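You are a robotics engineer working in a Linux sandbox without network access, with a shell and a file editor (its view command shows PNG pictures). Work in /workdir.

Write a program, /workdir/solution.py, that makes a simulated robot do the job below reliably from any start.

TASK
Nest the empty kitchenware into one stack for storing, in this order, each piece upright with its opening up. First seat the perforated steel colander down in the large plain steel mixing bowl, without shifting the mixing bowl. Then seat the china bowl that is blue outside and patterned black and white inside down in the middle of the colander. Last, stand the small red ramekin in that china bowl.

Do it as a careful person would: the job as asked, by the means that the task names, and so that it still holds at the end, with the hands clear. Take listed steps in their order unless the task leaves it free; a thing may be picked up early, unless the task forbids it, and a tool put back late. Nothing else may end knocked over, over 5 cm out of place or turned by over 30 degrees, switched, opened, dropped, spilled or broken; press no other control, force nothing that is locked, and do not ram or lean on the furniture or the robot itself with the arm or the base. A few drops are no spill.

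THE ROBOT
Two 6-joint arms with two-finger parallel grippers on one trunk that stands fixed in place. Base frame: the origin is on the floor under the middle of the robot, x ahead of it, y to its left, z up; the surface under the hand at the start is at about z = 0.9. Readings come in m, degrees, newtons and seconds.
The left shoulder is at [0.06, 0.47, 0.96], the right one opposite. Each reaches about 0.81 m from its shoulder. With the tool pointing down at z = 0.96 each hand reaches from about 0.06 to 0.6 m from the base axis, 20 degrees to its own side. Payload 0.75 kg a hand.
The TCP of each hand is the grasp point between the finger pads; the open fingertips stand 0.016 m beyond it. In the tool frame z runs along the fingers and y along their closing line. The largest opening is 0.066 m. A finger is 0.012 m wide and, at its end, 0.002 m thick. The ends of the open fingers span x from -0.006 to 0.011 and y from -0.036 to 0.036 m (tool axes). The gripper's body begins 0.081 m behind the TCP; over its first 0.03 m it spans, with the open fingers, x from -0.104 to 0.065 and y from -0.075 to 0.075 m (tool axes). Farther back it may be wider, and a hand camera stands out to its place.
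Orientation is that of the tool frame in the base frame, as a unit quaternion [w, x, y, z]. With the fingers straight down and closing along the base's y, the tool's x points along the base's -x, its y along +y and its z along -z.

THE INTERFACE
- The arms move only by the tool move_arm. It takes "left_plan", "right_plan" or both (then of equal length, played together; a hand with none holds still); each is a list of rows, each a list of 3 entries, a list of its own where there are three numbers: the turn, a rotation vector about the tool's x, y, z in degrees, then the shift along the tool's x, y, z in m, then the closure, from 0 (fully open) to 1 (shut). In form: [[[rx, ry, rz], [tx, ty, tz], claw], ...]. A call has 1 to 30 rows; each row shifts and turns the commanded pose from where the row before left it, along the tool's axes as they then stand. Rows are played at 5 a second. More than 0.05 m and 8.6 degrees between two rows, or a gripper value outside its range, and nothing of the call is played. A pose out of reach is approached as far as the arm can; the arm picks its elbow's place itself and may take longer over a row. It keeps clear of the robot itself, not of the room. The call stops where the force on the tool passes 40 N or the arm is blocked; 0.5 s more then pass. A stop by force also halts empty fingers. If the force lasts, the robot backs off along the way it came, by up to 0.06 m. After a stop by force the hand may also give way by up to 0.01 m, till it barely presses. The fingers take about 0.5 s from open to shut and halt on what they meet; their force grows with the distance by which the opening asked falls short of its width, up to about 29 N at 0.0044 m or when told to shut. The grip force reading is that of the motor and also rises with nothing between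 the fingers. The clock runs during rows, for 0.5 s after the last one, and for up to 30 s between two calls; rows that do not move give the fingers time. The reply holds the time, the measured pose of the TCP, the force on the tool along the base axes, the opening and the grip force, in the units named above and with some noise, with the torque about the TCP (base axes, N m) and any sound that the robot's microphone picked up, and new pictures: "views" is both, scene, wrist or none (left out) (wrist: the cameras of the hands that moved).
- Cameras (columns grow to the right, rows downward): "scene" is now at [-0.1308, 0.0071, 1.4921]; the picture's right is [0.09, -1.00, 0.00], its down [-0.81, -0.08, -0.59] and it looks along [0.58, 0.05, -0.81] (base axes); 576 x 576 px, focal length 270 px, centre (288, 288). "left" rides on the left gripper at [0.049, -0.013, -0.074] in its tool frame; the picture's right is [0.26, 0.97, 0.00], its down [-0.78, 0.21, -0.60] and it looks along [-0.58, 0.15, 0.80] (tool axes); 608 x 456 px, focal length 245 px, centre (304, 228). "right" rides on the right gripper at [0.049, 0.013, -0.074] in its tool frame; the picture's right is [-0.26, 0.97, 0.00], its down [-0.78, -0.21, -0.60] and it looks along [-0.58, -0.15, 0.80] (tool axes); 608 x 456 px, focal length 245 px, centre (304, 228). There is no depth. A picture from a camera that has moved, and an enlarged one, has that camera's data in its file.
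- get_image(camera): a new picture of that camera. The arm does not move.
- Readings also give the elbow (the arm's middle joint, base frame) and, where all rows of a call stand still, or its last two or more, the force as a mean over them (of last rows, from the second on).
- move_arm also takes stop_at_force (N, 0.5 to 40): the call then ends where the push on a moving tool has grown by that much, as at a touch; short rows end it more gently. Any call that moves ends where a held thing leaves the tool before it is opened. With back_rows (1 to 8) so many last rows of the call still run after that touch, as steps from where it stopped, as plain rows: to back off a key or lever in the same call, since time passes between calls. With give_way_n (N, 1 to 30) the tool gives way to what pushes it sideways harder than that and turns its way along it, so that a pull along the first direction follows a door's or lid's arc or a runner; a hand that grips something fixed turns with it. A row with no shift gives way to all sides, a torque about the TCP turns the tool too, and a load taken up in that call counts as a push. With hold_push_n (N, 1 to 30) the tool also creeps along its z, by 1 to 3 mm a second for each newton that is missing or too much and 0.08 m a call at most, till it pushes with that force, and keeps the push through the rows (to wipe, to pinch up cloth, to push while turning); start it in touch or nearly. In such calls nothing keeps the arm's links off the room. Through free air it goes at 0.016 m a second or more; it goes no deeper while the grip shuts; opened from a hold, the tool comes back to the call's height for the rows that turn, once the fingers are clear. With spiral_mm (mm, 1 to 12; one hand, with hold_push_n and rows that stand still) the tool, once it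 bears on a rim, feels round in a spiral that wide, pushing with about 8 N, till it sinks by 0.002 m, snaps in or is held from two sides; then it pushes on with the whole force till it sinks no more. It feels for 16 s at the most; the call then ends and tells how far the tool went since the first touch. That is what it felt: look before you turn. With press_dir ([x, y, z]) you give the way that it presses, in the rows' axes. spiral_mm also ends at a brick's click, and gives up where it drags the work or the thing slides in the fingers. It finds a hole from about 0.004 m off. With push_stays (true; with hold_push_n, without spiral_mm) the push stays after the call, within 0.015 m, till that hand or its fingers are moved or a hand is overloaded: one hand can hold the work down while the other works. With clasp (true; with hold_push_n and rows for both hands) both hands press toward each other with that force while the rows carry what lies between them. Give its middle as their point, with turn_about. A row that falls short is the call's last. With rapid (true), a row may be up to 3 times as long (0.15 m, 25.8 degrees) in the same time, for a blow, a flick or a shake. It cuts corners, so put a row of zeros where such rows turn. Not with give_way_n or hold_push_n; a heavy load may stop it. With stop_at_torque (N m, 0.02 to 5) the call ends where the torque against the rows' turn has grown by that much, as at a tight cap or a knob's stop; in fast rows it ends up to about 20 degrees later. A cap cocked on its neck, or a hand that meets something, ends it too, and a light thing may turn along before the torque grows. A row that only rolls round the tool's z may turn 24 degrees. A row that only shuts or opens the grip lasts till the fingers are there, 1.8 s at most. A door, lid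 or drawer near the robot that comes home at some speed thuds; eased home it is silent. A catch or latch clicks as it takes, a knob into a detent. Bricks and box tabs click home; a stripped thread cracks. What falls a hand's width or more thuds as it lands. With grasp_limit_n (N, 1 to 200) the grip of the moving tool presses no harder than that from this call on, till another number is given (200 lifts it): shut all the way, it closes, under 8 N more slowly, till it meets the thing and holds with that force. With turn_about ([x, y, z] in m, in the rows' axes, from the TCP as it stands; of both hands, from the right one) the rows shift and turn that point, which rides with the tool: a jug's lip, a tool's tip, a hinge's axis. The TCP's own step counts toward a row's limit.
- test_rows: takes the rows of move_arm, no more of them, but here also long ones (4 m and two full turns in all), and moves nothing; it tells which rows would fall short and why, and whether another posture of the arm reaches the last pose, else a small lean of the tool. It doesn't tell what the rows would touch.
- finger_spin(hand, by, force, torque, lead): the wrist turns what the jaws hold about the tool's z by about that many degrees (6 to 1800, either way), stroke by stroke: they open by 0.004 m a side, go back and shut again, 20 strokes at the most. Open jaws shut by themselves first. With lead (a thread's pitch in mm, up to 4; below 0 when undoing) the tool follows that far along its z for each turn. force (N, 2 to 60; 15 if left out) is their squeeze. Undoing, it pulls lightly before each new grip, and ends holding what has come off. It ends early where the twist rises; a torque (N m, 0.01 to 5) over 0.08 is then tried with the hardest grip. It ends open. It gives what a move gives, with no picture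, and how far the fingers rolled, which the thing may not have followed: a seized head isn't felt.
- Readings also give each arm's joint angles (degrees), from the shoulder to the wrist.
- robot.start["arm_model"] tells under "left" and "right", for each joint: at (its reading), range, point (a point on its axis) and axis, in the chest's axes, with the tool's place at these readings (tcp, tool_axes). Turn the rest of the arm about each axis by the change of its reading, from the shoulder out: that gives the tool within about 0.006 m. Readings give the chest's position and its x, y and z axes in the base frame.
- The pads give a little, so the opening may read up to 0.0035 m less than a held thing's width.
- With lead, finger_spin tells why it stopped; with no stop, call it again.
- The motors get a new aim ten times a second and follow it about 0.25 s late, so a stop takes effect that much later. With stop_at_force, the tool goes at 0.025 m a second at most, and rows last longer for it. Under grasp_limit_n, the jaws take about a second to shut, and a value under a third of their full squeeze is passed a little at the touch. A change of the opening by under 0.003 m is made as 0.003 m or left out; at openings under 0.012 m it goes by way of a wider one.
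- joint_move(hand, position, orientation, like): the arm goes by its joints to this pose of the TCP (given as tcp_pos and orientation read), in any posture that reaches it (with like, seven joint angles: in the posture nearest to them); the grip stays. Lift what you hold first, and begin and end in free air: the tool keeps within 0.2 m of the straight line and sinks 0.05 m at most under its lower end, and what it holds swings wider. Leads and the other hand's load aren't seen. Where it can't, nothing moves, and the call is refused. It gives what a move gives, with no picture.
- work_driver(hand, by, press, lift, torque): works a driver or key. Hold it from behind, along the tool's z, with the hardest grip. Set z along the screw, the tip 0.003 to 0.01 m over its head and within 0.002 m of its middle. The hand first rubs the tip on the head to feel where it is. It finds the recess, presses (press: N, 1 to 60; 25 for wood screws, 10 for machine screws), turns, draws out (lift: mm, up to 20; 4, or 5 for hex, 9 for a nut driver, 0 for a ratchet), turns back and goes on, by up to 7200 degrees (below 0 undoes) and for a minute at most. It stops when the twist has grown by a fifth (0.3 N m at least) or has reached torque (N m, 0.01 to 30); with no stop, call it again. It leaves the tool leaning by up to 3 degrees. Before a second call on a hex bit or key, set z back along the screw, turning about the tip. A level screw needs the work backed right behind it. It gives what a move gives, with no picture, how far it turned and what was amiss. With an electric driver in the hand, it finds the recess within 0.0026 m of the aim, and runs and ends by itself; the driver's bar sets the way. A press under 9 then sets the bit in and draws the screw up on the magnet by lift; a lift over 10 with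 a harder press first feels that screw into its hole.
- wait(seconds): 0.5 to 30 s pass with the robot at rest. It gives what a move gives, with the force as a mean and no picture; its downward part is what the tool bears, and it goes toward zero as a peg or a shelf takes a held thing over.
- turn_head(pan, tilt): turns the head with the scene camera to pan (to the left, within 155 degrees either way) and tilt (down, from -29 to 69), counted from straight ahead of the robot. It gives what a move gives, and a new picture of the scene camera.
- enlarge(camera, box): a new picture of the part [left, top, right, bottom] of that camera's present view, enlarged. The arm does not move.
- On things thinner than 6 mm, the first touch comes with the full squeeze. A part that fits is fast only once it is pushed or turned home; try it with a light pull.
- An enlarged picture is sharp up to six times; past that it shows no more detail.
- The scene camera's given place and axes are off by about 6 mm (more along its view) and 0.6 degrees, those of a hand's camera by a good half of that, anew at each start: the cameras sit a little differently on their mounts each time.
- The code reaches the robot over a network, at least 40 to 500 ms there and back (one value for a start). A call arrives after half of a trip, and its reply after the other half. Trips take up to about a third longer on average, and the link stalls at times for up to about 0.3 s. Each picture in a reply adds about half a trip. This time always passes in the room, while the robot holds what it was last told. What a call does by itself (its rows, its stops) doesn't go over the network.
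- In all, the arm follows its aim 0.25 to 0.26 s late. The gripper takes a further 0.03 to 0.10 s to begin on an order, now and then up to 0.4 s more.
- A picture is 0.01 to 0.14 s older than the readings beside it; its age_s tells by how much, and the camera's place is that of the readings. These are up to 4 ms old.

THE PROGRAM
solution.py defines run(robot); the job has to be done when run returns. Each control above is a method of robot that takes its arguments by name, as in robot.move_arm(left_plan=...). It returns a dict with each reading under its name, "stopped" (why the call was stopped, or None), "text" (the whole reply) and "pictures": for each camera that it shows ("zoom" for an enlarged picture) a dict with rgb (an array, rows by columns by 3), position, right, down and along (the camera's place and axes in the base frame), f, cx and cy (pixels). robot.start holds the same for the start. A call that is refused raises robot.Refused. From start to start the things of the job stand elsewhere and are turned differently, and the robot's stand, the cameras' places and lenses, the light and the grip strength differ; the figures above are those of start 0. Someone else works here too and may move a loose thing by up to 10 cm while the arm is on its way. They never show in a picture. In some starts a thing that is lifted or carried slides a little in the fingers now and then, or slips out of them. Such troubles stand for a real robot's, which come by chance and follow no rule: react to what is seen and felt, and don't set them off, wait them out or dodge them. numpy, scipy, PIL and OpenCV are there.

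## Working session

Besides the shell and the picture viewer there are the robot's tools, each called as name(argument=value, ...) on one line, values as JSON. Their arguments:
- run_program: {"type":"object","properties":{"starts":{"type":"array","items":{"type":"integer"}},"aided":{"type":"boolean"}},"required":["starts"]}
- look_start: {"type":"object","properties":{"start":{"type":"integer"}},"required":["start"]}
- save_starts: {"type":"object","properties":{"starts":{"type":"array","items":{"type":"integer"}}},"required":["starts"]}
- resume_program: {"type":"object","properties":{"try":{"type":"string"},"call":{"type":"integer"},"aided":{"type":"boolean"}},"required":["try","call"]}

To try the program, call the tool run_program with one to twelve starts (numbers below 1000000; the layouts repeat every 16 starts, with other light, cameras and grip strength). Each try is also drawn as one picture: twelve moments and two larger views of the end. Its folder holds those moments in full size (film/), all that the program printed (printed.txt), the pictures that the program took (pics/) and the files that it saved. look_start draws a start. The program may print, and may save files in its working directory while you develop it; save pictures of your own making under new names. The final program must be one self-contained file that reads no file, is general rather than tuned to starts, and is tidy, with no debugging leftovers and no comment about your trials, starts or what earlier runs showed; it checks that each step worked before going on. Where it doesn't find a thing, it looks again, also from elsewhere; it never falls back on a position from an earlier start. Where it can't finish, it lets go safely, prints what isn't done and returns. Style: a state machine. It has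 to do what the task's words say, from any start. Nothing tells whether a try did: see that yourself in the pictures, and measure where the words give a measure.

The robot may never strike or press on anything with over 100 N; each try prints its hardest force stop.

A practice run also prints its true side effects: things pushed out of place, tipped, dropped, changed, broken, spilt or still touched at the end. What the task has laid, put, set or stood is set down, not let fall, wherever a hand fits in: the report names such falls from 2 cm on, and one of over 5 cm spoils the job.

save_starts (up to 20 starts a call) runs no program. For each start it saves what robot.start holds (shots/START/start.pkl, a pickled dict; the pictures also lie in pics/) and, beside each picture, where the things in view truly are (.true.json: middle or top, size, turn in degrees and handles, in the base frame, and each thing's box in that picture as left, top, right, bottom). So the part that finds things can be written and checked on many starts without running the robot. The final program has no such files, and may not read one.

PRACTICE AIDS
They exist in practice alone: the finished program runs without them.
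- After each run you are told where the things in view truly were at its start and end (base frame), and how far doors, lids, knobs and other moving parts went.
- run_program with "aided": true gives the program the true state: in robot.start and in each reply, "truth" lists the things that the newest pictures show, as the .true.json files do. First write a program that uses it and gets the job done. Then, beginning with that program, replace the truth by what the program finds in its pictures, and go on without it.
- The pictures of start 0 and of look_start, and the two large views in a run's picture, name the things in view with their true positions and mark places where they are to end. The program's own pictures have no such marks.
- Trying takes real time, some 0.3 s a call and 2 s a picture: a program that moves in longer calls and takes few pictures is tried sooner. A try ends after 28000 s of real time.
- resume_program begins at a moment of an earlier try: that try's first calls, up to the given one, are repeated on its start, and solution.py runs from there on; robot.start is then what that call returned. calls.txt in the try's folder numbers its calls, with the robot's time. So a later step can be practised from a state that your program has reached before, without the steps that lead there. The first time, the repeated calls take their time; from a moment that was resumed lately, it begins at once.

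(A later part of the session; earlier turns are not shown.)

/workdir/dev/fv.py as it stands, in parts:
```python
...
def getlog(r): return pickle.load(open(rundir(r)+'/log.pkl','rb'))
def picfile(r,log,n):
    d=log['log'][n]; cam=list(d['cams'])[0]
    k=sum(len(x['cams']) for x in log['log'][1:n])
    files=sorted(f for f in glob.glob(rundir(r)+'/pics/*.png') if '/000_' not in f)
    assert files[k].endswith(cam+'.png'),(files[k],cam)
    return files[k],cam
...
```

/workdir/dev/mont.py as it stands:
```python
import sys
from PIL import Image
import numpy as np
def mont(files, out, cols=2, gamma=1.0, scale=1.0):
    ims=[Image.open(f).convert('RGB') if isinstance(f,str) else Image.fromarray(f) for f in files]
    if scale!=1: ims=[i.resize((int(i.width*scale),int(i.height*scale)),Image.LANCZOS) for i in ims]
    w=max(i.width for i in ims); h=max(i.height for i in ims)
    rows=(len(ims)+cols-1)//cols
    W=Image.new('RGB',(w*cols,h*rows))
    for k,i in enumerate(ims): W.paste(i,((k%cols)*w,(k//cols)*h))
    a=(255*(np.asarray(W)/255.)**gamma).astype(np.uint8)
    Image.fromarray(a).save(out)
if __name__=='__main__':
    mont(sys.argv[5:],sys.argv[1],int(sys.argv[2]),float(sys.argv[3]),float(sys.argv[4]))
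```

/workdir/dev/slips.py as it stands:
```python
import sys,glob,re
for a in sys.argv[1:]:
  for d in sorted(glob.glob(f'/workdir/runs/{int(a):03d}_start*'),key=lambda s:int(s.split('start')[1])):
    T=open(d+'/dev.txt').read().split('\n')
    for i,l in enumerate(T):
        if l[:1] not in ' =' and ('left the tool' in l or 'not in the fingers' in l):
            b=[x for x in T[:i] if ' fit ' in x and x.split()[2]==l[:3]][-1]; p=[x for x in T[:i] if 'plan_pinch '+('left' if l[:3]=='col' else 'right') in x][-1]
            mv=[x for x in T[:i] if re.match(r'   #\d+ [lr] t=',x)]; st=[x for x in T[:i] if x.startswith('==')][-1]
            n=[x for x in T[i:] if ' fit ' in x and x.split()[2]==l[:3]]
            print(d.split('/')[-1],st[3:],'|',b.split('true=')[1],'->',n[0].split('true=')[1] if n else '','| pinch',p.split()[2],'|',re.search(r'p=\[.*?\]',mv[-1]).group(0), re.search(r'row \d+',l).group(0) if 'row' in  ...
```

run_program(starts=[212,213,214,215,216,217,218,219,220,221,222,223], aided=true)

```text
start 212: the program ran to its end; ended at 186 s after 119 calls; force stops 0; side effects: none; picture: runs/025_start212/film.png
truly, at the start (base frame, m): colander middle [0.424, 0.349, 0.962], turned 7.0 degrees; steel mixing bowl middle [0.37, 0.062, 0.962], turned 178.0 degrees; serving bowl middle [0.34, -0.226, 0.937], turned 39.0 degrees; ramekin middle [0.579, -0.126, 0.923], turned 40.0 degrees; pork rind middle [0.581, -0.376, 0.957], turned -104.0 degrees; pork rind middle [0.6, -0.429, 0.95], turned -49.0 degrees; pork rind middle [0.581, -0.385, 0.939], turned -68.0 degrees; hot plate knob middle [0.57, 0.587, 0.942], turned to -90.0 degrees (shut -90.0, open 90.0); pork rind middle [0.587, -0.417, 0.931], turned -36.0 degrees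; pork rind middle [0.614, -0.408, 0.941], turned -25.0 degrees; pork rind middle [0.621, -0.393, 0.958], turned 22.0 degrees; pork rind middle [0.619, -0.38, 0.941], turned 174.0 degrees; pork rind middle [0.634, -0.428, 0.949], turned -23.0 degrees; large glass bowl middle [0.615, -0.375, 0.938], turned -90.0 degrees; pork rind middle [0.608, -0.317, 0.948], turned -142.0 degrees; corn tortilla middle [0.596, -0.601, 0.906], its own corners [[0.543, -0.548, 0.906], [0.543, -0.654, 0.906], [0.649, -0.654, 0.906], [0.649, -0.548, 0.906]], 100% lying open
truly, at the end (base frame, m): colander middle [0.371, 0.062, 0.974], turned 28.0 degrees; steel mixing bowl middle [0.37, 0.063, 0.962], turned 178.0 degrees; serving bowl middle [0.37, 0.057, 0.971], turned 28.0 degrees; ramekin middle [0.37, 0.057, 0.962], turned 74.0 degrees; pork rind middle [0.581, -0.376, 0.957], turned -104.0 degrees; pork rind middle [0.6, -0.429, 0.95], turned -49.0 degrees; pork rind middle [0.587, -0.417, 0.931], turned -36.0 degrees; hot plate knob middle [0.57, 0.587, 0.942], turned to -90.0 degrees (shut -90.0, open 90.0); pork rind middle [0.614, -0.408, 0.941], turned -25.0 degrees; pork rind middle [0.621, -0.393, 0.958], turned 22.0 degrees; pork rind middle [0.604, -0.364, 0.933], turned -166.0 degrees; pork rind middle [0.604, -0.341, 0.945], turned -147.0 degrees; pork rind middle [0.619, -0.38, 0.941], turned 174.0 degrees; pork rind middle [0.634, -0.428, 0.949], turned -23.0 degrees; large glass bowl middle [0.615, -0.375, 0.938], turned -90.0 degrees; pork rind middle [0.608, -0.317, 0.948], turned -142.0 degrees
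truly, parts that move: hot plate knob turns from -90 (shut) to 90 (open) degrees: -90 at the start, -90 to -90 on the way, -90 at the end; left table drawer slides from 0 (shut) to 340 (open) mm: 0 at the start, 0 to 0 on the way, 0 at the end; blender speed dial turns from -60 (shut) to 60 (open) degrees: -60 at the start, -60 to -60 on the way, -60 at the end; middle table drawer slides from 0 (shut) to 340 (open) mm: 0 at the start, 0 to 0 on the way, 0 at the end; blender pulse button slides from 0 (shut) to 3 (open) mm: -0 at the start, -0 to -0 on the way, -0 at the end; right table drawer slides from 0 (shut) to 340 (open) mm: 0 at the start, 0 to 0 on the way, 0 at the end
All pieces are nested.

start 213: the program ran to its end; ended at 182 s after 110 calls; force stops 0; side effects: none; picture: runs/025_start213/film.png
truly, at the start (base frame, m): colander middle [0.41, 0.28, 0.962], turned -90.0 degrees; steel mixing bowl middle [0.4, 0.0, 0.962], turned -90.0 degrees; serving bowl middle [0.326, -0.28, 0.937], turned -119.0 degrees; ramekin middle [0.603, -0.296, 0.923], turned 146.0 degrees; pork rind middle [0.555, -0.475, 0.946], turned -72.0 degrees; pork rind middle [0.581, -0.476, 0.957], turned -104.0 degrees; hot plate knob middle [0.57, 0.487, 0.942], turned to -90.0 degrees (shut -90.0, open 90.0); pork rind middle [0.581, -0.485, 0.939], turned -68.0 degrees; pork rind middle [0.586, -0.43, 0.934], turned -150.0 degrees; pork rind middle [0.587, -0.517, 0.931], turned -36.0 degrees; pork rind middle [0.6, -0.529, 0.95], turned -49.0 degrees; pork rind middle [0.604, -0.441, 0.945], turned -147.0 degrees; pork rind middle [0.608, -0.417, 0.948], turned -142.0 degrees; pork rind middle [0.604, -0.464, 0.933], turned -166.0 degrees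; pork rind middle [0.621, -0.493, 0.958], turned 22.0 degrees; pork rind middle [0.614, -0.508, 0.941], turned -25.0 degrees
truly, at the end (base frame, m): colander middle [0.4, -0.002, 0.974], turned -80.0 degrees; steel mixing bowl middle [0.4, -0.002, 0.962], turned -89.0 degrees; serving bowl middle [0.405, 0.002, 0.971], turned -160.0 degrees; ramekin middle [0.404, 0.003, 0.962], turned 166.0 degrees; pork rind middle [0.555, -0.475, 0.946], turned -72.0 degrees; pork rind middle [0.581, -0.476, 0.957], turned -104.0 degrees; hot plate knob middle [0.57, 0.487, 0.942], turned to -90.0 degrees (shut -90.0, open 90.0); pork rind middle [0.581, -0.485, 0.939], turned -68.0 degrees; pork rind middle [0.586, -0.43, 0.934], turned -150.0 degrees; pork rind middle [0.587, -0.517, 0.931], turned -36.0 degrees; pork rind middle [0.6, -0.529, 0.95], turned -49.0 degrees; pork rind middle [0.604, -0.441, 0.945], turned -147.0 degrees; pork rind middle [0.608, -0.417, 0.948], turned -142.0 degrees; pork rind middle [0.604, -0.464, 0.933], turned -166.0 degrees; pork rind middle [0.621, -0.493, 0.958], turned 22.0 degrees; pork rind middle [0.614, -0.508, 0.941], turned -25.0 degrees
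truly, parts that move: hot plate knob turns from -90 (shut) to 90 (open) degrees: -90 at the start, -90 to -90 on the way, -90 at the end; left table drawer slides from 0 (shut) to 340 (open) mm: 0 at the start, 0 to 0 on the way, 0 at the end; blender speed dial turns from -60 (shut) to 60 (open) degrees: -60 at the start, -60 to -60 on the way, -60 at the end; blender pulse button slides from 0 (shut) to 3 (open) mm: -0 at the start, -0 to -0 on the way, -0 at the end; middle table drawer slides from 0 (shut) to 340 (open) mm: 0 at the start, 0 to 0 on the way, 0 at the end; right table drawer slides from 0 (shut) to 340 (open) mm: 0 at the start, 0 to 0 on the way, 0 at the end
All pieces are nested.

start 214: the program ran to its end; ended at 173 s after 120 calls; force stops 0; side effects: none; picture: runs/025_start214/film.png
truly, at the start (base frame, m): colander middle [0.41, 0.18, 0.962], turned -90.0 degrees; steel mixing bowl middle [0.4, -0.1, 0.962], turned -90.0 degrees; serving bowl middle [0.368, -0.43, 0.937], turned 78.0 degrees; ramekin middle [0.668, -0.308, 0.923], turned -177.0 degrees; hot plate knob middle [0.57, 0.387, 0.942], turned to -90.0 degrees (shut -90.0, open 90.0); tea towel middle [0.365, 0.711, 0.903], its own corners [[0.265, 0.584, 0.901], [0.271, 0.584, 0.903], [0.27, 0.592, 0.904], [0.267, 0.595, 0.907]], 26% lying open; left table drawer middle [0.449, 0.49, 0.765], slid to 0.0 (shut 0.0, open 0.34); saucepan middle [0.664, 0.498, 1.032], turned 142.0 degrees; blender lid middle [0.695, -0.099, 1.248], turned 89.0 degrees; clear filler cap middle [0.695, -0.098, 1.245], turned 89.0 degrees; blender speed dial middle [0.599, -0.084, 0.948], turned to -60.0 degrees (shut -60.0, open 60.0); blender jar middle [0.695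, -0.111, 1.138], turned 89.0 degrees
truly, at the end (base frame, m): colander middle [0.401, -0.102, 0.974], turned -76.0 degrees; steel mixing bowl middle [0.401, -0.102, 0.962], turned -88.0 degrees; serving bowl middle [0.406, -0.102, 0.971], turned 41.0 degrees; ramekin middle [0.404, -0.103, 0.962], turned -116.0 degrees; pork rind middle [0.555, -0.575, 0.946], turned -72.0 degrees; hot plate knob middle [0.57, 0.387, 0.942], turned to -90.0 degrees (shut -90.0, open 90.0); pork rind middle [0.581, -0.576, 0.957], turned -104.0 degrees; tea towel middle [0.365, 0.711, 0.903], its own corners [[0.265, 0.584, 0.901], [0.271, 0.584, 0.903], [0.27, 0.592, 0.904], [0.267, 0.595, 0.907]], 26% lying open; pork rind middle [0.586, -0.53, 0.934], turned -150.0 degrees; pork rind middle [0.608, -0.517, 0.948], turned -142.0 degrees; pork rind middle [0.604, -0.541, 0.945], turned -147.0 degrees; pork rind middle [0.604, -0.564, 0.933], turned -166.0 degrees; pork rind middle [0.621, -0.593, 0.958], turned 22.0 degrees; pork rind middle [0.6, -0.629, 0.95], turned -49.0 degrees; large glass bowl middle [0.615, -0.575, 0.938], turned -90.0 degrees; pork rind middle [0.619, -0.58, 0.941], turned 174.0 degrees
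truly, parts that move: hot plate knob turns from -90 (shut) to 90 (open) degrees: -90 at the start, -90 to -90 on the way, -90 at the end; left table drawer slides from 0 (shut) to 340 (open) mm: 0 at the start, 0 to 0 on the way, 0 at the end; blender speed dial turns from -60 (shut) to 60 (open) degrees: -60 at the start, -60 to -60 on the way, -60 at the end; blender pulse button slides from 0 (shut) to 3 (open) mm: -0 at the start, -0 to -0 on the way, -0 at the end; middle table drawer slides from 0 (shut) to 340 (open) mm: 0 at the start, 0 to 0 on the way, 0 at the end; right table drawer slides from 0 (shut) to 340 (open) mm: 0 at the start, 0 to 0 on the way, 0 at the end
All pieces are nested.

start 215: the program ran to its end; ended at 260 s after 148 calls; force stops 0; side effects: none; picture: runs/025_start215/film.png
truly, at the start (base frame, m): colander middle [0.46, 0.23, 0.962], turned -90.0 degrees; steel mixing bowl middle [0.398, -0.125, 0.962], turned -174.0 degrees; serving bowl middle [0.365, -0.418, 0.937], turned -7.0 degrees; ramekin middle [0.634, -0.264, 0.923], turned 123.0 degrees; hot plate knob middle [0.62, 0.437, 0.942], turned to -90.0 degrees (shut -90.0, open 90.0); tea towel middle [0.415, 0.761, 0.903], its own corners [[0.315, 0.634, 0.901], [0.321, 0.634, 0.903], [0.32, 0.642, 0.904], [0.317, 0.645, 0.907]], 26% lying open; left table drawer middle [0.499, 0.54, 0.765], slid to 0.0 (shut 0.0, open 0.34)
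truly, at the end (base frame, m): colander middle [0.399, -0.126, 0.974], turned -56.0 degrees; steel mixing bowl middle [0.399, -0.126, 0.962], turned -174.0 degrees; serving bowl middle [0.399, -0.129, 0.971], turned -2.0 degrees; ramekin middle [0.398, -0.129, 0.962], turned -179.0 degrees; pork rind middle [0.605, -0.525, 0.946], turned -72.0 degrees; pork rind middle [0.631, -0.526, 0.957], turned -104.0 degrees; hot plate knob middle [0.62, 0.437, 0.942], turned to -90.0 degrees (shut -90.0, open 90.0); pork rind middle [0.631, -0.535, 0.939], turned -68.0 degrees; pork rind middle [0.636, -0.48, 0.934], turned -150.0 degrees; tea towel middle [0.415, 0.761, 0.903], its own corners [[0.315, 0.634, 0.901], [0.321, 0.634, 0.903], [0.32, 0.642, 0.904], [0.317, 0.645, 0.907]], 26% lying open; pork rind middle [0.654, -0.491, 0.945], turned -147.0 degrees; pork rind middle [0.658, -0.467, 0.948], turned -142.0 degrees; pork rind middle [0.637, -0.567, 0.931], turned -36.0 degrees; pork rind middle [0.65, -0.579, 0.95], turned -49.0 degrees; pork rind middle [0.654, -0.514, 0.933], turned -166.0 degrees; pork rind middle [0.671, -0.543, 0.958], turned 22.0 degrees
truly, parts that move: hot plate knob turns from -90 (shut) to 90 (open) degrees: -90 at the start, -90 to -90 on the way, -90 at the end; left table drawer slides from 0 (shut) to 340 (open) mm: 0 at the start, 0 to 0 on the way, 0 at the end; blender speed dial turns from -60 (shut) to 60 (open) degrees: -60 at the start, -60 to -60 on the way, -60 at the end; blender pulse button slides from 0 (shut) to 3 (open) mm: -0 at the start, -0 to -0 on the way, -0 at the end; middle table drawer slides from 0 (shut) to 340 (open) mm: 0 at the start, 0 to 0 on the way, 0 at the end; right table drawer slides from 0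 (shut) to 340 (open) mm: 0 at the start, 0 to 0 on the way, 0 at the end
china bowl: it is not where it was
china bowl: a move ended early: stopped in row 21 (right hand): the held thing left the tool; the commanded pose is now the measured one
china bowl: it sits crooked in the stack
china bowl: it sits crooked in the stack
All pieces are nested.

start 216: the program ran to its end; ended at 219 s after 135 calls; force stops 0; side effects: none; picture: runs/025_start216/film.png
truly, at the start (base frame, m): colander middle [0.41, 0.23, 0.962], turned -90.0 degrees; steel mixing bowl middle [0.4, -0.05, 0.962], turned -90.0 degrees; serving bowl middle [0.39, -0.369, 0.937], turned 27.0 degrees; ramekin middle [0.644, -0.27, 0.923], turned 148.0 degrees; hot plate knob middle [0.57, 0.437, 0.942], turned to -90.0 degrees (shut -90.0, open 90.0); tea towel middle [0.365, 0.761, 0.903], its own corners [[0.265, 0.634, 0.901], [0.271, 0.634, 0.903], [0.27, 0.642, 0.904], [0.267, 0.645, 0.907]], 26% lying open; left table drawer middle [0.449, 0.54, 0.765], slid to 0.0 (shut 0.0, open 0.34); saucepan middle [0.664, 0.548, 1.032], turned 142.0 degrees; blender pulse button middle [0.603, -0.08, 0.949], slid to -0.0 (shut 0.0, open 0.003)
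truly, at the end (base frame, m): colander middle [0.4, -0.051, 0.974], turned -90.0 degrees; steel mixing bowl middle [0.4, -0.051, 0.962], turned -89.0 degrees; serving bowl middle [0.399, -0.049, 0.971], turned -19.0 degrees; ramekin middle [0.398, -0.049, 0.963], turned -153.0 degrees; pork rind middle [0.555, -0.525, 0.946], turned -73.0 degrees; pork rind middle [0.581, -0.526, 0.957], turned -104.0 degrees; hot plate knob middle [0.57, 0.437, 0.942], turned to -90.0 degrees (shut -90.0, open 90.0); pork rind middle [0.581, -0.535, 0.939], turned -68.0 degrees; pork rind middle [0.586, -0.48, 0.934], turned -150.0 degrees; pork rind middle [0.608, -0.467, 0.948], turned -142.0 degrees; pork rind middle [0.604, -0.492, 0.945], turned -147.0 degrees; pork rind middle [0.604, -0.515, 0.933], turned -166.0 degrees; pork rind middle [0.6, -0.579, 0.95], turned -49.0 degrees; pork rind middle [0.621, -0.543, 0.958], turned 22.0 degrees; pork rind middle [0.619, -0.53, 0.941], turned 174.0 degrees; large glass bowl middle [0.615, -0.525, 0.938], turned -90.0 degrees
truly, parts that move: hot plate knob turns from -90 (shut) to 90 (open) degrees: -90 at the start, -90 to -90 on the way, -90 at the end; left table drawer slides from 0 (shut) to 340 (open) mm: 0 at the start, 0 to 0 on the way, 0 at the end; blender pulse button slides from 0 (shut) to 3 (open) mm: -0 at the start, -0 to -0 on the way, -0 at the end; blender speed dial turns from -60 (shut) to 60 (open) degrees: -60 at the start, -60 to -60 on the way, -60 at the end; middle table drawer slides from 0 (shut) to 340 (open) mm: 0 at the start, 0 to 0 on the way, 0 at the end
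ramekin: it is not where it was
All pieces are nested.

start 217: the program ran to its end; ended at 248 s after 177 calls; force stops 0; side effects: none; picture: runs/025_start217/film.png
truly, at the start (base frame, m): colander middle [0.41, 0.28, 0.962], turned -90.0 degrees; steel mixing bowl middle [0.4, 0.0, 0.962], turned -90.0 degrees; serving bowl middle [0.331, -0.352, 0.937], turned -52.0 degrees; ramekin middle [0.652, -0.199, 0.923], turned 77.0 degrees; hot plate knob middle [0.57, 0.487, 0.942], turned to -90.0 degrees (shut -90.0, open 90.0); tea towel middle [0.365, 0.811, 0.903], its own corners [[0.265, 0.684, 0.901], [0.271, 0.684, 0.903], [0.27, 0.692, 0.904], [0.267, 0.695, 0.907]], 26% lying open; left table drawer middle [0.449, 0.59, 0.765], slid to 0.0 (shut 0.0, open 0.34); saucepan middle [0.664, 0.598, 1.032], turned 142.0 degrees; blender lid middle [0.695, 0.001, 1.248], turned 89.0 degrees; clear filler cap middle [0.695, 0.002, 1.245], turned 89.0 degrees
truly, at the end (base frame, m): colander middle [0.403, -0.001, 0.974], turned 59.0 degrees; steel mixing bowl middle [0.402, -0.001, 0.962], turned -94.0 degrees; serving bowl middle [0.401, -0.005, 0.971], turned -100.0 degrees; ramekin middle [0.402, -0.006, 0.963], turned 122.0 degrees; pork rind middle [0.555, -0.475, 0.946], turned -73.0 degrees; pork rind middle [0.581, -0.476, 0.957], turned -104.0 degrees; pork rind middle [0.581, -0.485, 0.939], turned -68.0 degrees; hot plate knob middle [0.57, 0.487, 0.942], turned to -90.0 degrees (shut -90.0, open 90.0); pork rind middle [0.587, -0.517, 0.931], turned -36.0 degrees; pork rind middle [0.6, -0.529, 0.95], turned -49.0 degrees; pork rind middle [0.604, -0.442, 0.945], turned -147.0 degrees; pork rind middle [0.621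, -0.493, 0.958], turned 22.0 degrees; pork rind middle [0.613, -0.508, 0.941], turned -25.0 degrees; pork rind middle [0.619, -0.48, 0.941], turned 174.0 degrees; large glass bowl middle [0.615, -0.475, 0.938], turned -90.0 degrees; pork rind middle [0.634, -0.528, 0.949], turned -23.0 degrees
truly, parts that move: hot plate knob turns from -90 (shut) to 90 (open) degrees: -90 at the start, -90 to -90 on the way, -90 at the end; left table drawer slides from 0 (shut) to 340 (open) mm: 0 at the start, 0 to 0 on the way, 0 at the end; blender speed dial turns from -60 (shut) to 60 (open) degrees: -60 at the start, -60 to -60 on the way, -60 at the end; blender pulse button slides from 0 (shut) to 3 (open) mm: -0 at the start, -0 to -0 on the way, -0 at the end; middle table drawer slides from 0 (shut) to 340 (open) mm: 0 at the start, 0 to 0 on the way, 0 at the end; right table drawer slides from 0 (shut) to 340 (open) mm: 0 at the start, 0 to 0 on the way, 0 at the end
colander: a move ended early: stopped in row 6 (left hand): the held thing left the tool; the commanded pose is now the measured one
china bowl: a move ended early: stopped in row 14 (right hand): the held thing left the tool; the commanded pose is now the measured one
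ramekin: it is not where it was
All pieces are nested.

start 218: the program ran to its end; ended at 216 s after 126 calls; force stops 0; side effects: none; picture: runs/025_start218/film.png
truly, at the start (base frame, m): colander middle [0.41, 0.23, 0.962], turned -90.0 degrees; steel mixing bowl middle [0.378, -0.082, 0.962], turned 1.0 degrees; serving bowl middle [0.326, -0.382, 0.937], turned 96.0 degrees; ramekin middle [0.643, -0.227, 0.923], turned 154.0 degrees; hot plate knob middle [0.57, 0.437, 0.942], turned to -90.0 degrees (shut -90.0, open 90.0); tea towel middle [0.365, 0.761, 0.903], its own corners [[0.265, 0.634, 0.901], [0.271, 0.634, 0.903], [0.27, 0.642, 0.904], [0.267, 0.645, 0.907]], 26% lying open; left table drawer middle [0.449, 0.54, 0.765], slid to 0.0 (shut 0.0, open 0.34); blender pulse button middle [0.603, -0.08, 0.949], slid to -0.0 (shut 0.0, open 0.003); saucepan middle [0.664, 0.548, 1.032], turned 142.0 degrees; blender lid middle [0.695, -0.049, 1.248], turned 89.0 degrees; clear filler cap middle [0.695, -0.048, 1.245], turned 89.0 degrees; blender jar middle [0.695, -0.061, 1.138], turned 89.0 degrees; blender speed dial middle [0.599, -0.034, 0.948], turned to -60.0 degrees (shut -60.0, open 60.0)
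truly, at the end (base frame, m): colander middle [0.378, -0.083, 0.974], turned -97.0 degrees; steel mixing bowl middle [0.378, -0.083, 0.962], turned -1.0 degrees; serving bowl middle [0.379, -0.079, 0.971], turned 56.0 degrees; ramekin middle [0.378, -0.08, 0.963], turned -135.0 degrees; pork rind middle [0.555, -0.525, 0.946], turned -73.0 degrees; pork rind middle [0.581, -0.526, 0.957], turned -104.0 degrees; hot plate knob middle [0.57, 0.437, 0.942], turned to -90.0 degrees (shut -90.0, open 90.0); pork rind middle [0.581, -0.535, 0.939], turned -68.0 degrees; pork rind middle [0.586, -0.48, 0.934], turned -150.0 degrees; pork rind middle [0.608, -0.467, 0.948], turned -142.0 degrees; pork rind middle [0.604, -0.492, 0.945], turned -147.0 degrees; pork rind middle [0.587, -0.567, 0.931], turned -36.0 degrees; pork rind middle [0.6, -0.579, 0.95], turned -49.0 degrees; pork rind middle [0.604, -0.515, 0.933], turned -166.0 degrees; pork rind middle [0.621, -0.543, 0.958], turned 22.0 degrees; pork rind middle [0.613, -0.558, 0.941], turned -25.0 degrees
truly, parts that move: hot plate knob turns from -90 (shut) to 90 (open) degrees: -90 at the start, -90 to -90 on the way, -90 at the end; left table drawer slides from 0 (shut) to 340 (open) mm: 0 at the start, 0 to 0 on the way, 0 at the end; blender pulse button slides from 0 (shut) to 3 (open) mm: -0 at the start, -0 to -0 on the way, -0 at the end; blender speed dial turns from -60 (shut) to 60 (open) degrees: -60 at the start, -60 to -60 on the way, -60 at the end; middle table drawer slides from 0 (shut) to 340 (open) mm: 0 at the start, 0 to 0 on the way, 0 at the end; right table drawer slides from 0 (shut) to 340 (open) mm: 0 at the start, 0 to 0 on the way, 0 at the end
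All pieces are nested.

start 219: the program ran to its end; ended at 190 s after 126 calls; force stops 0; side effects: none; picture: runs/025_start219/film.png
truly, at the start (base frame, m): colander middle [0.41, 0.28, 0.962], turned -90.0 degrees; steel mixing bowl middle [0.4, 0.0, 0.962], turned -90.0 degrees; serving bowl middle [0.362, -0.327, 0.937], turned 75.0 degrees; ramekin middle [0.614, -0.273, 0.923], turned -94.0 degrees; pork rind middle [0.555, -0.475, 0.946], turned -72.0 degrees; pork rind middle [0.581, -0.476, 0.957], turned -104.0 degrees; hot plate knob middle [0.57, 0.487, 0.942], turned to -90.0 degrees (shut -90.0, open 90.0); pork rind middle [0.567, -0.46, 0.932], turned -95.0 degrees; pork rind middle [0.581, -0.485, 0.939], turned -68.0 degrees; pork rind middle [0.586, -0.43, 0.934], turned -150.0 degrees; pork rind middle [0.587, -0.517, 0.931], turned -36.0 degrees; pork rind middle [0.6, -0.529, 0.95], turned -49.0 degrees; pork rind middle [0.604, -0.441, 0.945], turned -147.0 degrees; pork rind middle [0.608, -0.417, 0.948], turned -142.0 degrees; pork rind middle [0.604, -0.464, 0.933], turned -166.0 degrees; pork rind middle [0.621, -0.493, 0.958], turned 22.0 degrees
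truly, at the end (base frame, m): colander middle [0.4, 0.0, 0.974], turned -82.0 degrees; steel mixing bowl middle [0.399, 0.0, 0.962], turned -89.0 degrees; serving bowl middle [0.399, -0.002, 0.971], turned 60.0 degrees; ramekin middle [0.399, -0.002, 0.963], turned -67.0 degrees; pork rind middle [0.555, -0.475, 0.946], turned -72.0 degrees; pork rind middle [0.581, -0.476, 0.957], turned -104.0 degrees; pork rind middle [0.581, -0.485, 0.939], turned -68.0 degrees; hot plate knob middle [0.57, 0.487, 0.942], turned to -90.0 degrees (shut -90.0, open 90.0); pork rind middle [0.587, -0.517, 0.931], turned -36.0 degrees; pork rind middle [0.6, -0.529, 0.95], turned -49.0 degrees; pork rind middle [0.604, -0.441, 0.945], turned -147.0 degrees; pork rind middle [0.608, -0.417, 0.948], turned -142.0 degrees; pork rind middle [0.604, -0.464, 0.933], turned -166.0 degrees; pork rind middle [0.621, -0.493, 0.958], turned 22.0 degrees; pork rind middle [0.614, -0.508, 0.941], turned -25.0 degrees; pork rind middle [0.619, -0.48, 0.941], turned 174.0 degrees
truly, parts that move: hot plate knob turns from -90 (shut) to 90 (open) degrees: -90 at the start, -90 to -90 on the way, -90 at the end; left table drawer slides from 0 (shut) to 340 (open) mm: 0 at the start, 0 to 0 on the way, 0 at the end; blender speed dial turns from -60 (shut) to 60 (open) degrees: -60 at the start, -60 to -60 on the way, -60 at the end; blender pulse button slides from 0 (shut) to 3 (open) mm: -0 at the start, -0 to -0 on the way, -0 at the end; middle table drawer slides from 0 (shut) to 340 (open) mm: 0 at the start, 0 to 0 on the way, 0 at the end; right table drawer slides from 0 (shut) to 340 (open) mm: 0 at the start, 0 to 0 on the way, 0 at the end
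ramekin: a move ended early: stopped in row 7 (right hand): the held thing left the tool; the commanded pose is now the measured one
ramekin: a move ended early: stopped in row 1 (right hand): the held thing left the tool; the commanded pose is now the measured one
All pieces are nested.

start 220: the program ran to its end; ended at 168 s after 116 calls; force stops 0; side effects: none; picture: runs/025_start220/film.png
truly, at the start (base frame, m): colander middle [0.46, 0.28, 0.962], turned -90.0 degrees; steel mixing bowl middle [0.45, 0.0, 0.962], turned -90.0 degrees; serving bowl middle [0.448, -0.295, 0.937], turned -179.0 degrees; ramekin middle [0.696, -0.283, 0.923], turned 78.0 degrees; pork rind middle [0.605, -0.475, 0.946], turned -72.0 degrees; hot plate knob middle [0.62, 0.487, 0.942], turned to -90.0 degrees (shut -90.0, open 90.0); pork rind middle [0.631, -0.476, 0.957], turned -104.0 degrees; pork rind middle [0.631, -0.485, 0.939], turned -68.0 degrees; pork rind middle [0.636, -0.43, 0.934], turned -150.0 degrees; pork rind middle [0.637, -0.517, 0.931], turned -36.0 degrees; pork rind middle [0.65, -0.529, 0.95], turned -49.0 degrees; pork rind middle [0.654, -0.441, 0.945], turned -147.0 degrees; pork rind middle [0.658, -0.417, 0.948], turned -142.0 degrees; pork rind middle [0.654, -0.464, 0.933], turned -166.0 degrees; pork rind middle [0.671, -0.493, 0.958], turned 22.0 degrees; pork rind middle [0.664, -0.508, 0.941], turned -25.0 degrees
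truly, at the end (base frame, m): colander middle [0.45, -0.002, 0.974], turned -82.0 degrees; steel mixing bowl middle [0.45, -0.002, 0.962], turned -89.0 degrees; serving bowl middle [0.452, 0.0, 0.971], turned 142.0 degrees; ramekin middle [0.452, 0.0, 0.962], turned 119.0 degrees; pork rind middle [0.631, -0.476, 0.957], turned -104.0 degrees; hot plate knob middle [0.62, 0.487, 0.942], turned to -90.0 degrees (shut -90.0, open 90.0); pork rind middle [0.631, -0.485, 0.939], turned -68.0 degrees; pork rind middle [0.637, -0.517, 0.931], turned -36.0 degrees; pork rind middle [0.65, -0.529, 0.95], turned -49.0 degrees; pork rind middle [0.654, -0.441, 0.945], turned -147.0 degrees; pork rind middle [0.658, -0.417, 0.948], turned -142.0 degrees; pork rind middle [0.671, -0.493, 0.958], turned 22.0 degrees; pork rind middle [0.664, -0.508, 0.941], turned -25.0 degrees; pork rind middle [0.669, -0.48, 0.941], turned 174.0 degrees; large glass bowl middle [0.665, -0.475, 0.938], turned -90.0 degrees; tea towel middle [0.415, 0.811, 0.903], its own corners [[0.315, 0.684, 0.901], [0.321, 0.684, 0.903], [0.32, 0.692, 0.904], [0.317, 0.695, 0.907]], 26% lying open
truly, parts that move: hot plate knob turns from -90 (shut) to 90 (open) degrees: -90 at the start, -90 to -90 on the way, -90 at the end; left table drawer slides from 0 (shut) to 340 (open) mm: 0 at the start, 0 to 0 on the way, 0 at the end; blender speed dial turns from -60 (shut) to 60 (open) degrees: -60 at the start, -60 to -60 on the way, -60 at the end; blender pulse button slides from 0 (shut) to 3 (open) mm: -0 at the start, -0 to -0 on the way, -0 at the end; middle table drawer slides from 0 (shut) to 340 (open) mm: 0 at the start, 0 to 0 on the way, 0 at the end
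All pieces are nested.

start 221: the program ran to its end; ended at 190 s after 126 calls; force stops 0; side effects: none; picture: runs/025_start221/film.png
truly, at the start (base frame, m): colander middle [0.41, 0.28, 0.962], turned -90.0 degrees; steel mixing bowl middle [0.4, 0.0, 0.962], turned -90.0 degrees; serving bowl middle [0.379, -0.328, 0.937], turned 103.0 degrees; ramekin middle [0.568, -0.256, 0.923], turned -26.0 degrees; pork rind middle [0.555, -0.475, 0.946], turned -72.0 degrees; pork rind middle [0.581, -0.476, 0.957], turned -104.0 degrees; hot plate knob middle [0.57, 0.487, 0.942], turned to -90.0 degrees (shut -90.0, open 90.0); pork rind middle [0.581, -0.485, 0.939], turned -68.0 degrees; pork rind middle [0.586, -0.43, 0.934], turned -150.0 degrees; pork rind middle [0.587, -0.517, 0.931], turned -36.0 degrees; pork rind middle [0.6, -0.529, 0.95], turned -49.0 degrees; pork rind middle [0.604, -0.441, 0.945], turned -147.0 degrees; pork rind middle [0.608, -0.417, 0.948], turned -142.0 degrees; pork rind middle [0.604, -0.464, 0.933], turned -166.0 degrees; pork rind middle [0.621, -0.493, 0.958], turned 22.0 degrees; pork rind middle [0.614, -0.508, 0.941], turned -25.0 degrees
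truly, at the end (base frame, m): colander middle [0.402, -0.002, 0.974], turned -88.0 degrees; steel mixing bowl middle [0.402, -0.002, 0.962], turned -91.0 degrees; serving bowl middle [0.405, 0.0, 0.971], turned 54.0 degrees; ramekin middle [0.405, -0.001, 0.962], turned -10.0 degrees; pork rind middle [0.555, -0.475, 0.946], turned -72.0 degrees; pork rind middle [0.581, -0.476, 0.957], turned -104.0 degrees; pork rind middle [0.581, -0.485, 0.939], turned -68.0 degrees; hot plate knob middle [0.57, 0.487, 0.942], turned to -90.0 degrees (shut -90.0, open 90.0); pork rind middle [0.587, -0.517, 0.931], turned -36.0 degrees; pork rind middle [0.6, -0.529, 0.95], turned -49.0 degrees; pork rind middle [0.604, -0.441, 0.945], turned -147.0 degrees; pork rind middle [0.604, -0.464, 0.933], turned -166.0 degrees; pork rind middle [0.621, -0.493, 0.958], turned 22.0 degrees; pork rind middle [0.614, -0.508, 0.941], turned -25.0 degrees; pork rind middle [0.619, -0.48, 0.941], turned 174.0 degrees; large glass bowl middle [0.615, -0.475, 0.938], turned -90.0 degrees
truly, parts that move: hot plate knob turns from -90 (shut) to 90 (open) degrees: -90 at the start, -90 to -90 on the way, -90 at the end; left table drawer slides from 0 (shut) to 340 (open) mm: 0 at the start, 0 to 0 on the way, 0 at the end; blender speed dial turns from -60 (shut) to 60 (open) degrees: -60 at the start, -60 to -60 on the way, -60 at the end; blender pulse button slides from 0 (shut) to 3 (open) mm: -0 at the start, -0 to -0 on the way, -0 at the end; middle table drawer slides from 0 (shut) to 340 (open) mm: 0 at the start, 0 to 0 on the way, 0 at the end; right table drawer slides from 0 (shut) to 340 (open) mm: 0 at the start, 0 to 0 on the way, 0 at the end
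china bowl: it is not in the fingers
All pieces are nested.

start 222: the program ran to its end; ended at 231 s after 139 calls; force stops 0; side effects: none; picture: runs/025_start222/film.png
truly, at the start (base frame, m): colander middle [0.51, 0.28, 0.962], turned -90.0 degrees; steel mixing bowl middle [0.5, 0.0, 0.962], turned -90.0 degrees; serving bowl middle [0.444, -0.284, 0.937], turned 2.0 degrees; ramekin middle [0.647, -0.232, 0.923], turned -31.0 degrees; hot plate knob middle [0.67, 0.487, 0.942], turned to -90.0 degrees (shut -90.0, open 90.0); pork rind middle [0.681, -0.476, 0.957], turned -104.0 degrees; pork rind middle [0.681, -0.485, 0.939], turned -68.0 degrees
truly, at the end (base frame, m): colander middle [0.501, -0.003, 0.974], turned -107.0 degrees; steel mixing bowl middle [0.501, -0.003, 0.962], turned -90.0 degrees; serving bowl middle [0.504, -0.003, 0.971], turned -50.0 degrees; ramekin middle [0.503, -0.002, 0.962], turned 6.0 degrees; hot plate knob middle [0.67, 0.487, 0.942], turned to -90.0 degrees (shut -90.0, open 90.0); pork rind middle [0.681, -0.476, 0.957], turned -104.0 degrees; pork rind middle [0.681, -0.485, 0.939], turned -68.0 degrees
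truly, parts that move: hot plate knob turns from -90 (shut) to 90 (open) degrees: -90 at the start, -90 to -90 on the way, -90 at the end; left table drawer slides from 0 (shut) to 340 (open) mm: 0 at the start, 0 to 0 on the way, 0 at the end; blender speed dial turns from -60 (shut) to 60 (open) degrees: -60 at the start, -60 to -60 on the way, -60 at the end; blender pulse button slides from 0 (shut) to 3 (open) mm: -0 at the start, -0 to -0 on the way, -0 at the end; middle table drawer slides from 0 (shut) to 340 (open) mm: 0 at the start, 0 to 0 on the way, 0 at the end; right table drawer slides from 0 (shut) to 340 (open) mm: 0 at the start, 0 to 0 on the way, 0 at the end
colander: a move ended early: stopped in row 10 (left hand): the held thing left the tool; the commanded pose is now the measured one
All pieces are nested.

start 223: the program ran to its end; ended at 283 s after 177 calls; force stops 0; side effects: none; picture: runs/025_start223/film.png
truly, at the start (base frame, m): colander middle [0.41, 0.23, 0.962], turned -90.0 degrees; steel mixing bowl middle [0.4, -0.05, 0.962], turned -90.0 degrees; serving bowl middle [0.298, -0.351, 0.937], turned -89.0 degrees; ramekin middle [0.528, -0.313, 0.923], turned 131.0 degrees; hot plate knob middle [0.57, 0.437, 0.942], turned to -90.0 degrees (shut -90.0, open 90.0); tea towel middle [0.365, 0.761, 0.903], its own corners [[0.265, 0.634, 0.901], [0.271, 0.634, 0.903], [0.27, 0.642, 0.904], [0.267, 0.645, 0.907]], 26% lying open; left table drawer middle [0.449, 0.54, 0.765], slid to 0.0 (shut 0.0, open 0.34); saucepan middle [0.664, 0.548, 1.032], turned 142.0 degrees; blender lid middle [0.695, -0.049, 1.248], turned 89.0 degrees; clear filler cap middle [0.695, -0.048, 1.245], turned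 89.0 degrees; blender jar middle [0.695, -0.061, 1.138], turned 89.0 degrees
truly, at the end (base frame, m): colander middle [0.401, -0.05, 0.974], turned -91.0 degrees; steel mixing bowl middle [0.401, -0.05, 0.962], turned -90.0 degrees; serving bowl middle [0.404, -0.052, 0.971], turned -47.0 degrees; ramekin middle [0.403, -0.052, 0.962], turned 155.0 degrees; pork rind middle [0.555, -0.525, 0.946], turned -73.0 degrees; pork rind middle [0.581, -0.526, 0.957], turned -104.0 degrees; hot plate knob middle [0.57, 0.437, 0.942], turned to -90.0 degrees (shut -90.0, open 90.0); pork rind middle [0.581, -0.535, 0.939], turned -68.0 degrees; pork rind middle [0.604, -0.492, 0.945], turned -147.0 degrees; pork rind middle [0.587, -0.567, 0.931], turned -36.0 degrees; pork rind middle [0.6, -0.579, 0.95], turned -49.0 degrees; pork rind middle [0.604, -0.515, 0.933], turned -166.0 degrees; pork rind middle [0.621, -0.543, 0.958], turned 22.0 degrees; pork rind middle [0.613, -0.558, 0.941], turned -25.0 degrees; pork rind middle [0.619, -0.53, 0.941], turned 174.0 degrees; large glass bowl middle [0.615, -0.525, 0.938], turned -90.0 degrees
truly, parts that move: hot plate knob turns from -90 (shut) to 90 (open) degrees: -90 at the start, -90 to -90 on the way, -90 at the end; left table drawer slides from 0 (shut) to 340 (open) mm: 0 at the start, 0 to 0 on the way, 0 at the end; blender speed dial turns from -60 (shut) to 60 (open) degrees: -60 at the start, -60 to -60 on the way, -60 at the end; blender pulse button slides from 0 (shut) to 3 (open) mm: -0 at the start, -0 to -0 on the way, -0 at the end; middle table drawer slides from 0 (shut) to 340 (open) mm: 0 at the start, 0 to 0 on the way, 0 at the end; right table drawer slides from 0 (shut) to 340 (open) mm: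 0 at the start, 0 to 0 on the way, 0 at the end
china bowl: a move ended early: stopped in row 10 (right hand): the held thing left the tool; the commanded pose is now the measured one
china bowl: a move ended early: stopped in row 10 (right hand): the held thing left the tool; the commanded pose is now the measured one
china bowl: it hangs askew in the fingers
All pieces are nested.
```

```bash
cd /workdir/dev && python3 summ.py 25
```

```text
212(4) t=186 F=36 | col drop 11 t5>3 m0 | ser drop 14 t7>3 m1 | ram drop 8 t2>3 m1 || 1/974/3 5/971/3 0/962/3
213(5) t=182 F=35 | col drop 18 t6>3 m2 | ser drop 14 t10>3 m2 | ram drop 2 t1>3 m2 || 0/974/3 6/971/3 1/962/3
214(6) t=173 F=34 | col drop 6 t3>3 m2 | ser drop 8 t8>3 m2 | ram drop 8 t3>3 m2 || 0/974/3 5/971/3 2/962/3
215(7) t=260 F=38 | col drop 12 t6>3 m1 | ram drop 4 t3>3 m1 || 0/974/3 3/971/3 1/962/3
       china bowl: it is not where it was
       china bowl: a move ended early: stopped in row 21 (right hand): the held thing left the tool; the commanded pose is now the measured one
       china bowl: it sits crooked in the stack
       china bowl: it sits crooked in the stack
216(8) t=219 F=31 | col drop 9 t5>3 m1 | ser drop 13 t10>2 m1 | ram drop 4 t1>2 m1 || 0/974/2 2/971/2 1/963/2
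       ramekin: it is not where it was
217(9) t=248 F=34 | col drop 8 t7>3 m1 | ser drop 14 t8>3 m2 | ram drop 5 t2>3 m2 || 1/974/3 4/971/3 1/963/3
       colander: a move ended early: stopped in row 6 (left hand): the held thing left the tool; the commanded pose is now the measured one
       china bowl: a move ended early: stopped in row 14 (right hand): the held thing left the tool; the commanded pose is now the measured one
       ramekin: it is not where it was
218(10) t=216 F=32 | col drop 7 t5>3 m2 | ser drop 14 t9>2 m1 | ram drop 5 t2>2 m1 || 0/974/2 4/971/2 1/963/2
219(11) t=190 F=28 | col drop 10 t4>3 m1 | ser drop 12 t10>3 m1 || 1/974/3 2/971/3 0/963/3
       ramekin: a move ended early: stopped in row 7 (right hand): the held thing left the tool; the commanded pose is now the measured one
       ramekin: a move ended early: stopped in row 1 (right hand): the held thing left the tool; the commanded pose is now the measured one
220(12) t=168 F=33 | col drop 10 t7>3 m2 | ser drop 11 t9>3 m2 | ram drop 6 t3>3 m2 || 0/974/3 3/971/3 0/962/3
221(13) t=190 F=34 | col drop 18 t8>3 m3 | ser drop 12 t13>3 m3 | ram drop 7 t1>3 m3 || 0/974/3 4/971/3 1/962/3
       china bowl: it is not in the fingers
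222(14) t=231 F=36 | col drop 21 t6>3 m2 | ser drop 18 t11>3 m3 | ram drop 15 t7>3 m3 || 0/974/3 3/971/3 1/962/3
       colander: a move ended early: stopped in row 10 (left hand): the held thing left the tool; the commanded pose is now the measured one
223(15) t=283 F=29 | col drop 12 t5>3 m1 | ser drop 15 t10>3 m1 | ram drop 9 t2>3 m1 || 0/974/3 4/971/3 1/962/3
       china bowl: a move ended early: stopped in row 10 (right hand): the held thing left the tool; the commanded pose is now the measured one
       china bowl: a move ended early: stopped in row 10 (right hand): the held thing left the tool; the commanded pose is now the measured one
       china bowl: it hangs askew in the fingers
```

```bash
cd /workdir/runs && grep -B8 -A14 "put_back" 025_start223/dev.txt | cut -c1-190; cd ../dev; python3 slips.py 22 25 | cut -c1-200
```

```text
   #90 r t=139.6 p=[ 292.9 -532.9  984.4] lag=[ 0.8 -0.8  4.3] F=7 gap=46.0 over=-147 
   #91 r t=141.2 p=[ 293.2 -530.3  971.1] lag=[-0.  -1.6  2.9] F=7 gap=46.0 over=-154 
== grasp china bowl t=141.2
   #92 r t=143.1 p=[ 294.  -528.9  971. ] lag=[ 0.8 -0.2  2.8] F=5 gap=9.4 over=-154 
== lift china bowl t=143.1
   #93 r t=147.2 p=[ 292.8 -526.9 1166.3] lag=[-2.3 -1.7 -0.9] F=18 gap=17.4 over=-32 
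china bowl: it hangs askew in the fingers
== recover china bowl t=147.2
== put_back china bowl t=147.2
   #94 r t=153.9 p=[ 304.7 -477.2 1023.2] lag=[ 1.6 -0.8  1.1] F=3 gap=13.8 over=-133 
   #95 r t=156.2 p=[ 296.3 -515.3  993.2] lag=[0.5 1.1 2.3] F=4 gap=8.3 over=-143 
   #96 r t=158.7 p=[ 294.5 -528.8  973.7] lag=[1.8 2.6 4.9] F=9 gap=8.3 over=-154 
   #97 r t=160.4 p=[ 293.7 -530.3  972. ] lag=[1.  1.1 3.2] F=4 gap=14.3 over=-154 
   #98 r t=162.7 p=[ 289.9 -545.  1006.9] lag=[ 0.4  0.7 -5.1] F=8 gap=14.3 over=-121 
   #99 r t=165.2 p=[ 289.3 -544.7 1142.4] lag=[-1.3 -0.1 -0.9] F=15 gap=14.3 over=-40 
   #100 r t=167.0 p=[ 298.9 -470.9 1158.7] lag=[-1.  -0.9 -1.2] F=12 gap=14.3 over=-43 
   #101 l t=170.1 p=[ 289.1  474.8 1160.8] lag=[-11.    4.8   0.9] F=7 gap=66.0 over=-43 
== locate china bowl t=170.1
   #103 fit chi s s=0.38 FAIL move=[ 2.7 20.1 19.8] axis=[-6.  -0.7] err=[104.5 419.   55.2] true=[ 299. -448.  937.] tilt 0
   #103 fit chi s s=0.58 FAIL move=[-65.2  12.   90.5] axis=[-0.3  3.8] err=[ 32.8 407.9 125.7] true=[ 299. -448.  937.] tilt 0
   #105 fit chi s s=0.98 move=[-1.   2.2  2.9] axis=[0.4 0.2] err=[-0.2  5.1  3.4] true=[ 299. -448.  937.] tilt 0
      colour_match 0.83
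      plan_pinch right -124 [r 90 d 25 [16. -0.]] gap 0.046 cost 17.7
022_start200 lift colander t=20.3 | [410. 230. 962.] tilt 0 -> [433. 378. 985.] tilt 60 | pinch 120 | p=[ 365.6  328.8 1169.5] row 13
022_start202 lift ramekin t=144.6 | [ 643. -227.  923.] tilt 0 -> [ 475. -293.  923.] tilt 0 | pinch -157 | p=[ 490.  -286.8 1121.3] row 19
022_start202 lift ramekin t=184.9 | [ 475. -293.  923.] tilt 0 -> [ 395. -315.  923.] tilt 0 | pinch -156 | p=[ 432.9 -307.2 1044.4] row 9
022_start202 lift ramekin t=221.8 | [ 395. -315.  923.] tilt 0 -> [ 381. -381.  923.] tilt 0 | pinch -99 | p=[ 383.8 -358.1 1066. ] row 11
022_start203 grasp ramekin t=130.2 | [ 614. -273.  923.] tilt 0 -> [ 670. -344.  923.] tilt 0 | pinch -160 | p=[ 574.8 -283.8  946.7] 
022_start204 lift ramekin t=134.1 | [ 696. -283.  923.] tilt 0 -> [ 652. -293.  923.] tilt 0 | pinch -165 | p=[ 600.7 -309.1 1007.7] row 9
022_start205 put_back china bowl t=115.2 | [ 378. -417.  937.] tilt 0 -> [ 385. -499.  937.] tilt 0 | pinch -95 | p=[ 365.1 -510.3 1048.2] row 4
022_start205 lift china bowl t=149.8 | [ 385. -499.  937.] tilt 0 -> [ 351. -545.  937.] tilt 0 | pinch -120 | p=[ 334.3 -581.7 1082.5] row 11
022_start208 lift ramekin t=124.7 | [ 607. -244.  923.] tilt 0 -> [ 594. -241.  923.] tilt 0 | pinch -163 | p=[ 547.1 -264.3 1004.4] row 7
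022_start211 grasp china bowl t=91.6 | [ 337. -354.  937.] tilt 0 -> [ 394. -339.  937.] tilt 0 | pinch -89 | p=[ 335.5 -432.5  979.9] 
025_start215 carry china bowl t=113.2 | [ 400. -507. 1091.] tilt 3 -> [ 391. -152.  982.] tilt 17 | pinch -110 | p=[ 364.5 -202.2 1142.4] row 21
025_start217 carry colander t=24.3 | [ 404.  287. 1115.] tilt 6 -> [352. 289. 962.] tilt 0 | pinch 121 | p=[ 370.2  276.7 1175.2] row 6
025_start217 lift china bowl t=104.1 | [ 331. -352.  937.] tilt 0 -> [ 330. -424.  937.] tilt 0 | pinch -88 | p=[ 332.8 -440.  1128.7] row 14
025_start219 lift ramekin t=122.1 | [ 614. -273.  923.] tilt 0 -> [ 601. -283.  923.] tilt 0 | pinch -160 | p=[ 560.9 -293.7  990.8] row 7
025_start219 lower ramekin t=167.5 | [399.  -2. 963.] tilt 3 -> [399.  -2. 963.] tilt 3 | pinch -161 | p=[ 370.7  -35.8 1031. ] row 1
025_start221 grasp china bowl t=68.8 | [ 379. -328.  937.] tilt 0 -> [ 429. -296.  937.] tilt 0 | pinch -90 | p=[ 384.  -421.7  960. ] 
025_start222 lift colander t=23.4 | [510. 280. 962.] tilt 0 -> [493. 316. 962.] tilt 0 | pinch 122 | p=[ 457.5  371.7 1127.6] row 10
025_start223 lift china bowl t=76.8 | [ 298. -351.  937.] tilt 0 -> [ 296. -405.  937.] tilt 0 | pinch -88 | p=[ 300.8 -426.8 1097.8] row 10
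025_start223 lift china bowl t=109.9 | [ 296. -405.  937.] tilt 0 -> [ 301. -454.  937.] tilt 0 | pinch -89 | p=[ 304.  -478.6 1087.6] row 10
```

```bash
cd /workdir/dev && cat tools.py | head -60; python3 - <<'EOF'
from fv import *
log=getlog('22_200')
for d in log['log'][22:34]:
    t=[x for x in d.get('truth') or [] if x['name']=='colander']
    print(d['n'],d['call'],d['kw'] if d['call']!='move_arm' else '', t[0] if t and d['n']==23 else '')
EOF
```

```text
import pickle, json, numpy as np, cv2
from scipy.spatial.transform import Rotation as Rot
from PIL import Image
import sys; sys.path.insert(0,'/workdir/dev')
from mont import mont
np.set_printoptions(precision=4, suppress=True, linewidth=160)
def proj(pic,P):
    d=np.asarray(P)-pic['position']; z=d@pic['along']
    return np.stack([pic['cx']+pic['f']*(d@pic['right'])/z, pic['cy']+pic['f']*(d@pic['down'])/z],-1)
def ray(pic,uv):
    uv=np.asarray(uv,float)
    return pic['along']+((uv[...,0:1]-pic['cx'])*pic['right']+(uv[...,1:2]-pic['cy'])*pic['down'])/pic['f']
def onplane(pic,uv,z):
    r=ray(pic,uv); return pic['position']+r*((z-pic['position'][2])/r[...,2:3])
def rect(pic,c,half,res):
    n=int(2*half/res); a=(np.arange(n)-n/2+.5)*res
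    X,Y=np.meshgrid(-a,-a,indexing='ij')
    uv=proj(pic,np.stack([c[0]+X,c[1]+Y,np.full_like(X,c[2])],-1)).astype(np.float32)-0.5
    return cv2.remap(pic['rgb'],uv[...,0],uv[...,1],cv2.INTER_LINEAR)
def circ(c,r,n=180):
    t=np.linspace(0,2*np.pi,n,endpoint=False)
    return np.asarray(c)+r*np.stack([np.cos(t),np.sin(t),0*t],-1)
def draw(im,uv,col,s=1):
    for p in uv:
        if np.isfinite(p).all() and abs(p).max()<1e4: cv2.circle(im,(int((p[0]*s-.5)*16),int((p[1]*s-.5)*16)),8,col,-1,cv2.LINE_AA,4)
def moved(pic,x):
    R=Rot.from_rotvec(x[3:6]).as_matrix(); p=dict(pic)
    p['position']=pic['position']+x[:3]
    for k in('right','down','along'): p[k]=R@pic[k]
    return p
22 move_arm  
23 turn_head {'pan': 0, 'tilt': 48} {'name': 'colander', 'centre': [0.433, 0.378, 0.985], 'size': [0.3, 0.236, 0.125], 'yaw': -119.0, 'tilt': 60, 'foot_top_z': [0.832, 1.137], 'handles': [[0.408, 0.229, 1.034], [0.551, 0.484, 0.994]]}
24 enlarge {'camera': 'scene', 'box': [244, 197, 376, 329]} 
25 turn_head {'pan': 0, 'tilt': 48} 
26 enlarge {'camera': 'scene', 'box': [428, 152, 551, 275]} 
27 enlarge {'camera': 'scene', 'box': [95, 135, 199, 239]} 
28 enlarge {'camera': 'scene', 'box': [17, 161, 148, 292]} 
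29 turn_head {'pan': -25, 'tilt': 48} 
30 enlarge {'camera': 'scene', 'box': [301, 135, 399, 233]} 
31 enlarge {'camera': 'scene', 'box': [299, 115, 395, 211]} 
32 turn_head {'pan': 25, 'tilt': 48} 
33 enlarge {'camera': 'scene', 'box': [231, 124, 327, 220]} 
```

```bash
cd /workdir/dev && python3 - <<'EOF'
from fv import *
log=getlog('22_200')
ims=[]
for n in (23,32):
    fn,cam=picfile('22_200',log,n); im=np.asarray(Image.open(fn).convert('RGB'))
    x0=20 if n==23 else 130
    ims.append(cv2.resize((255*(im[90:350,x0:x0+260]/255)**.7).astype(np.uint8),None,fx=2.2,fy=2.2,interpolation=cv2.INTER_CUBIC))
mont(ims,'/workdir/pics/a.png',2)
EOF
```

```text
(no output)
```

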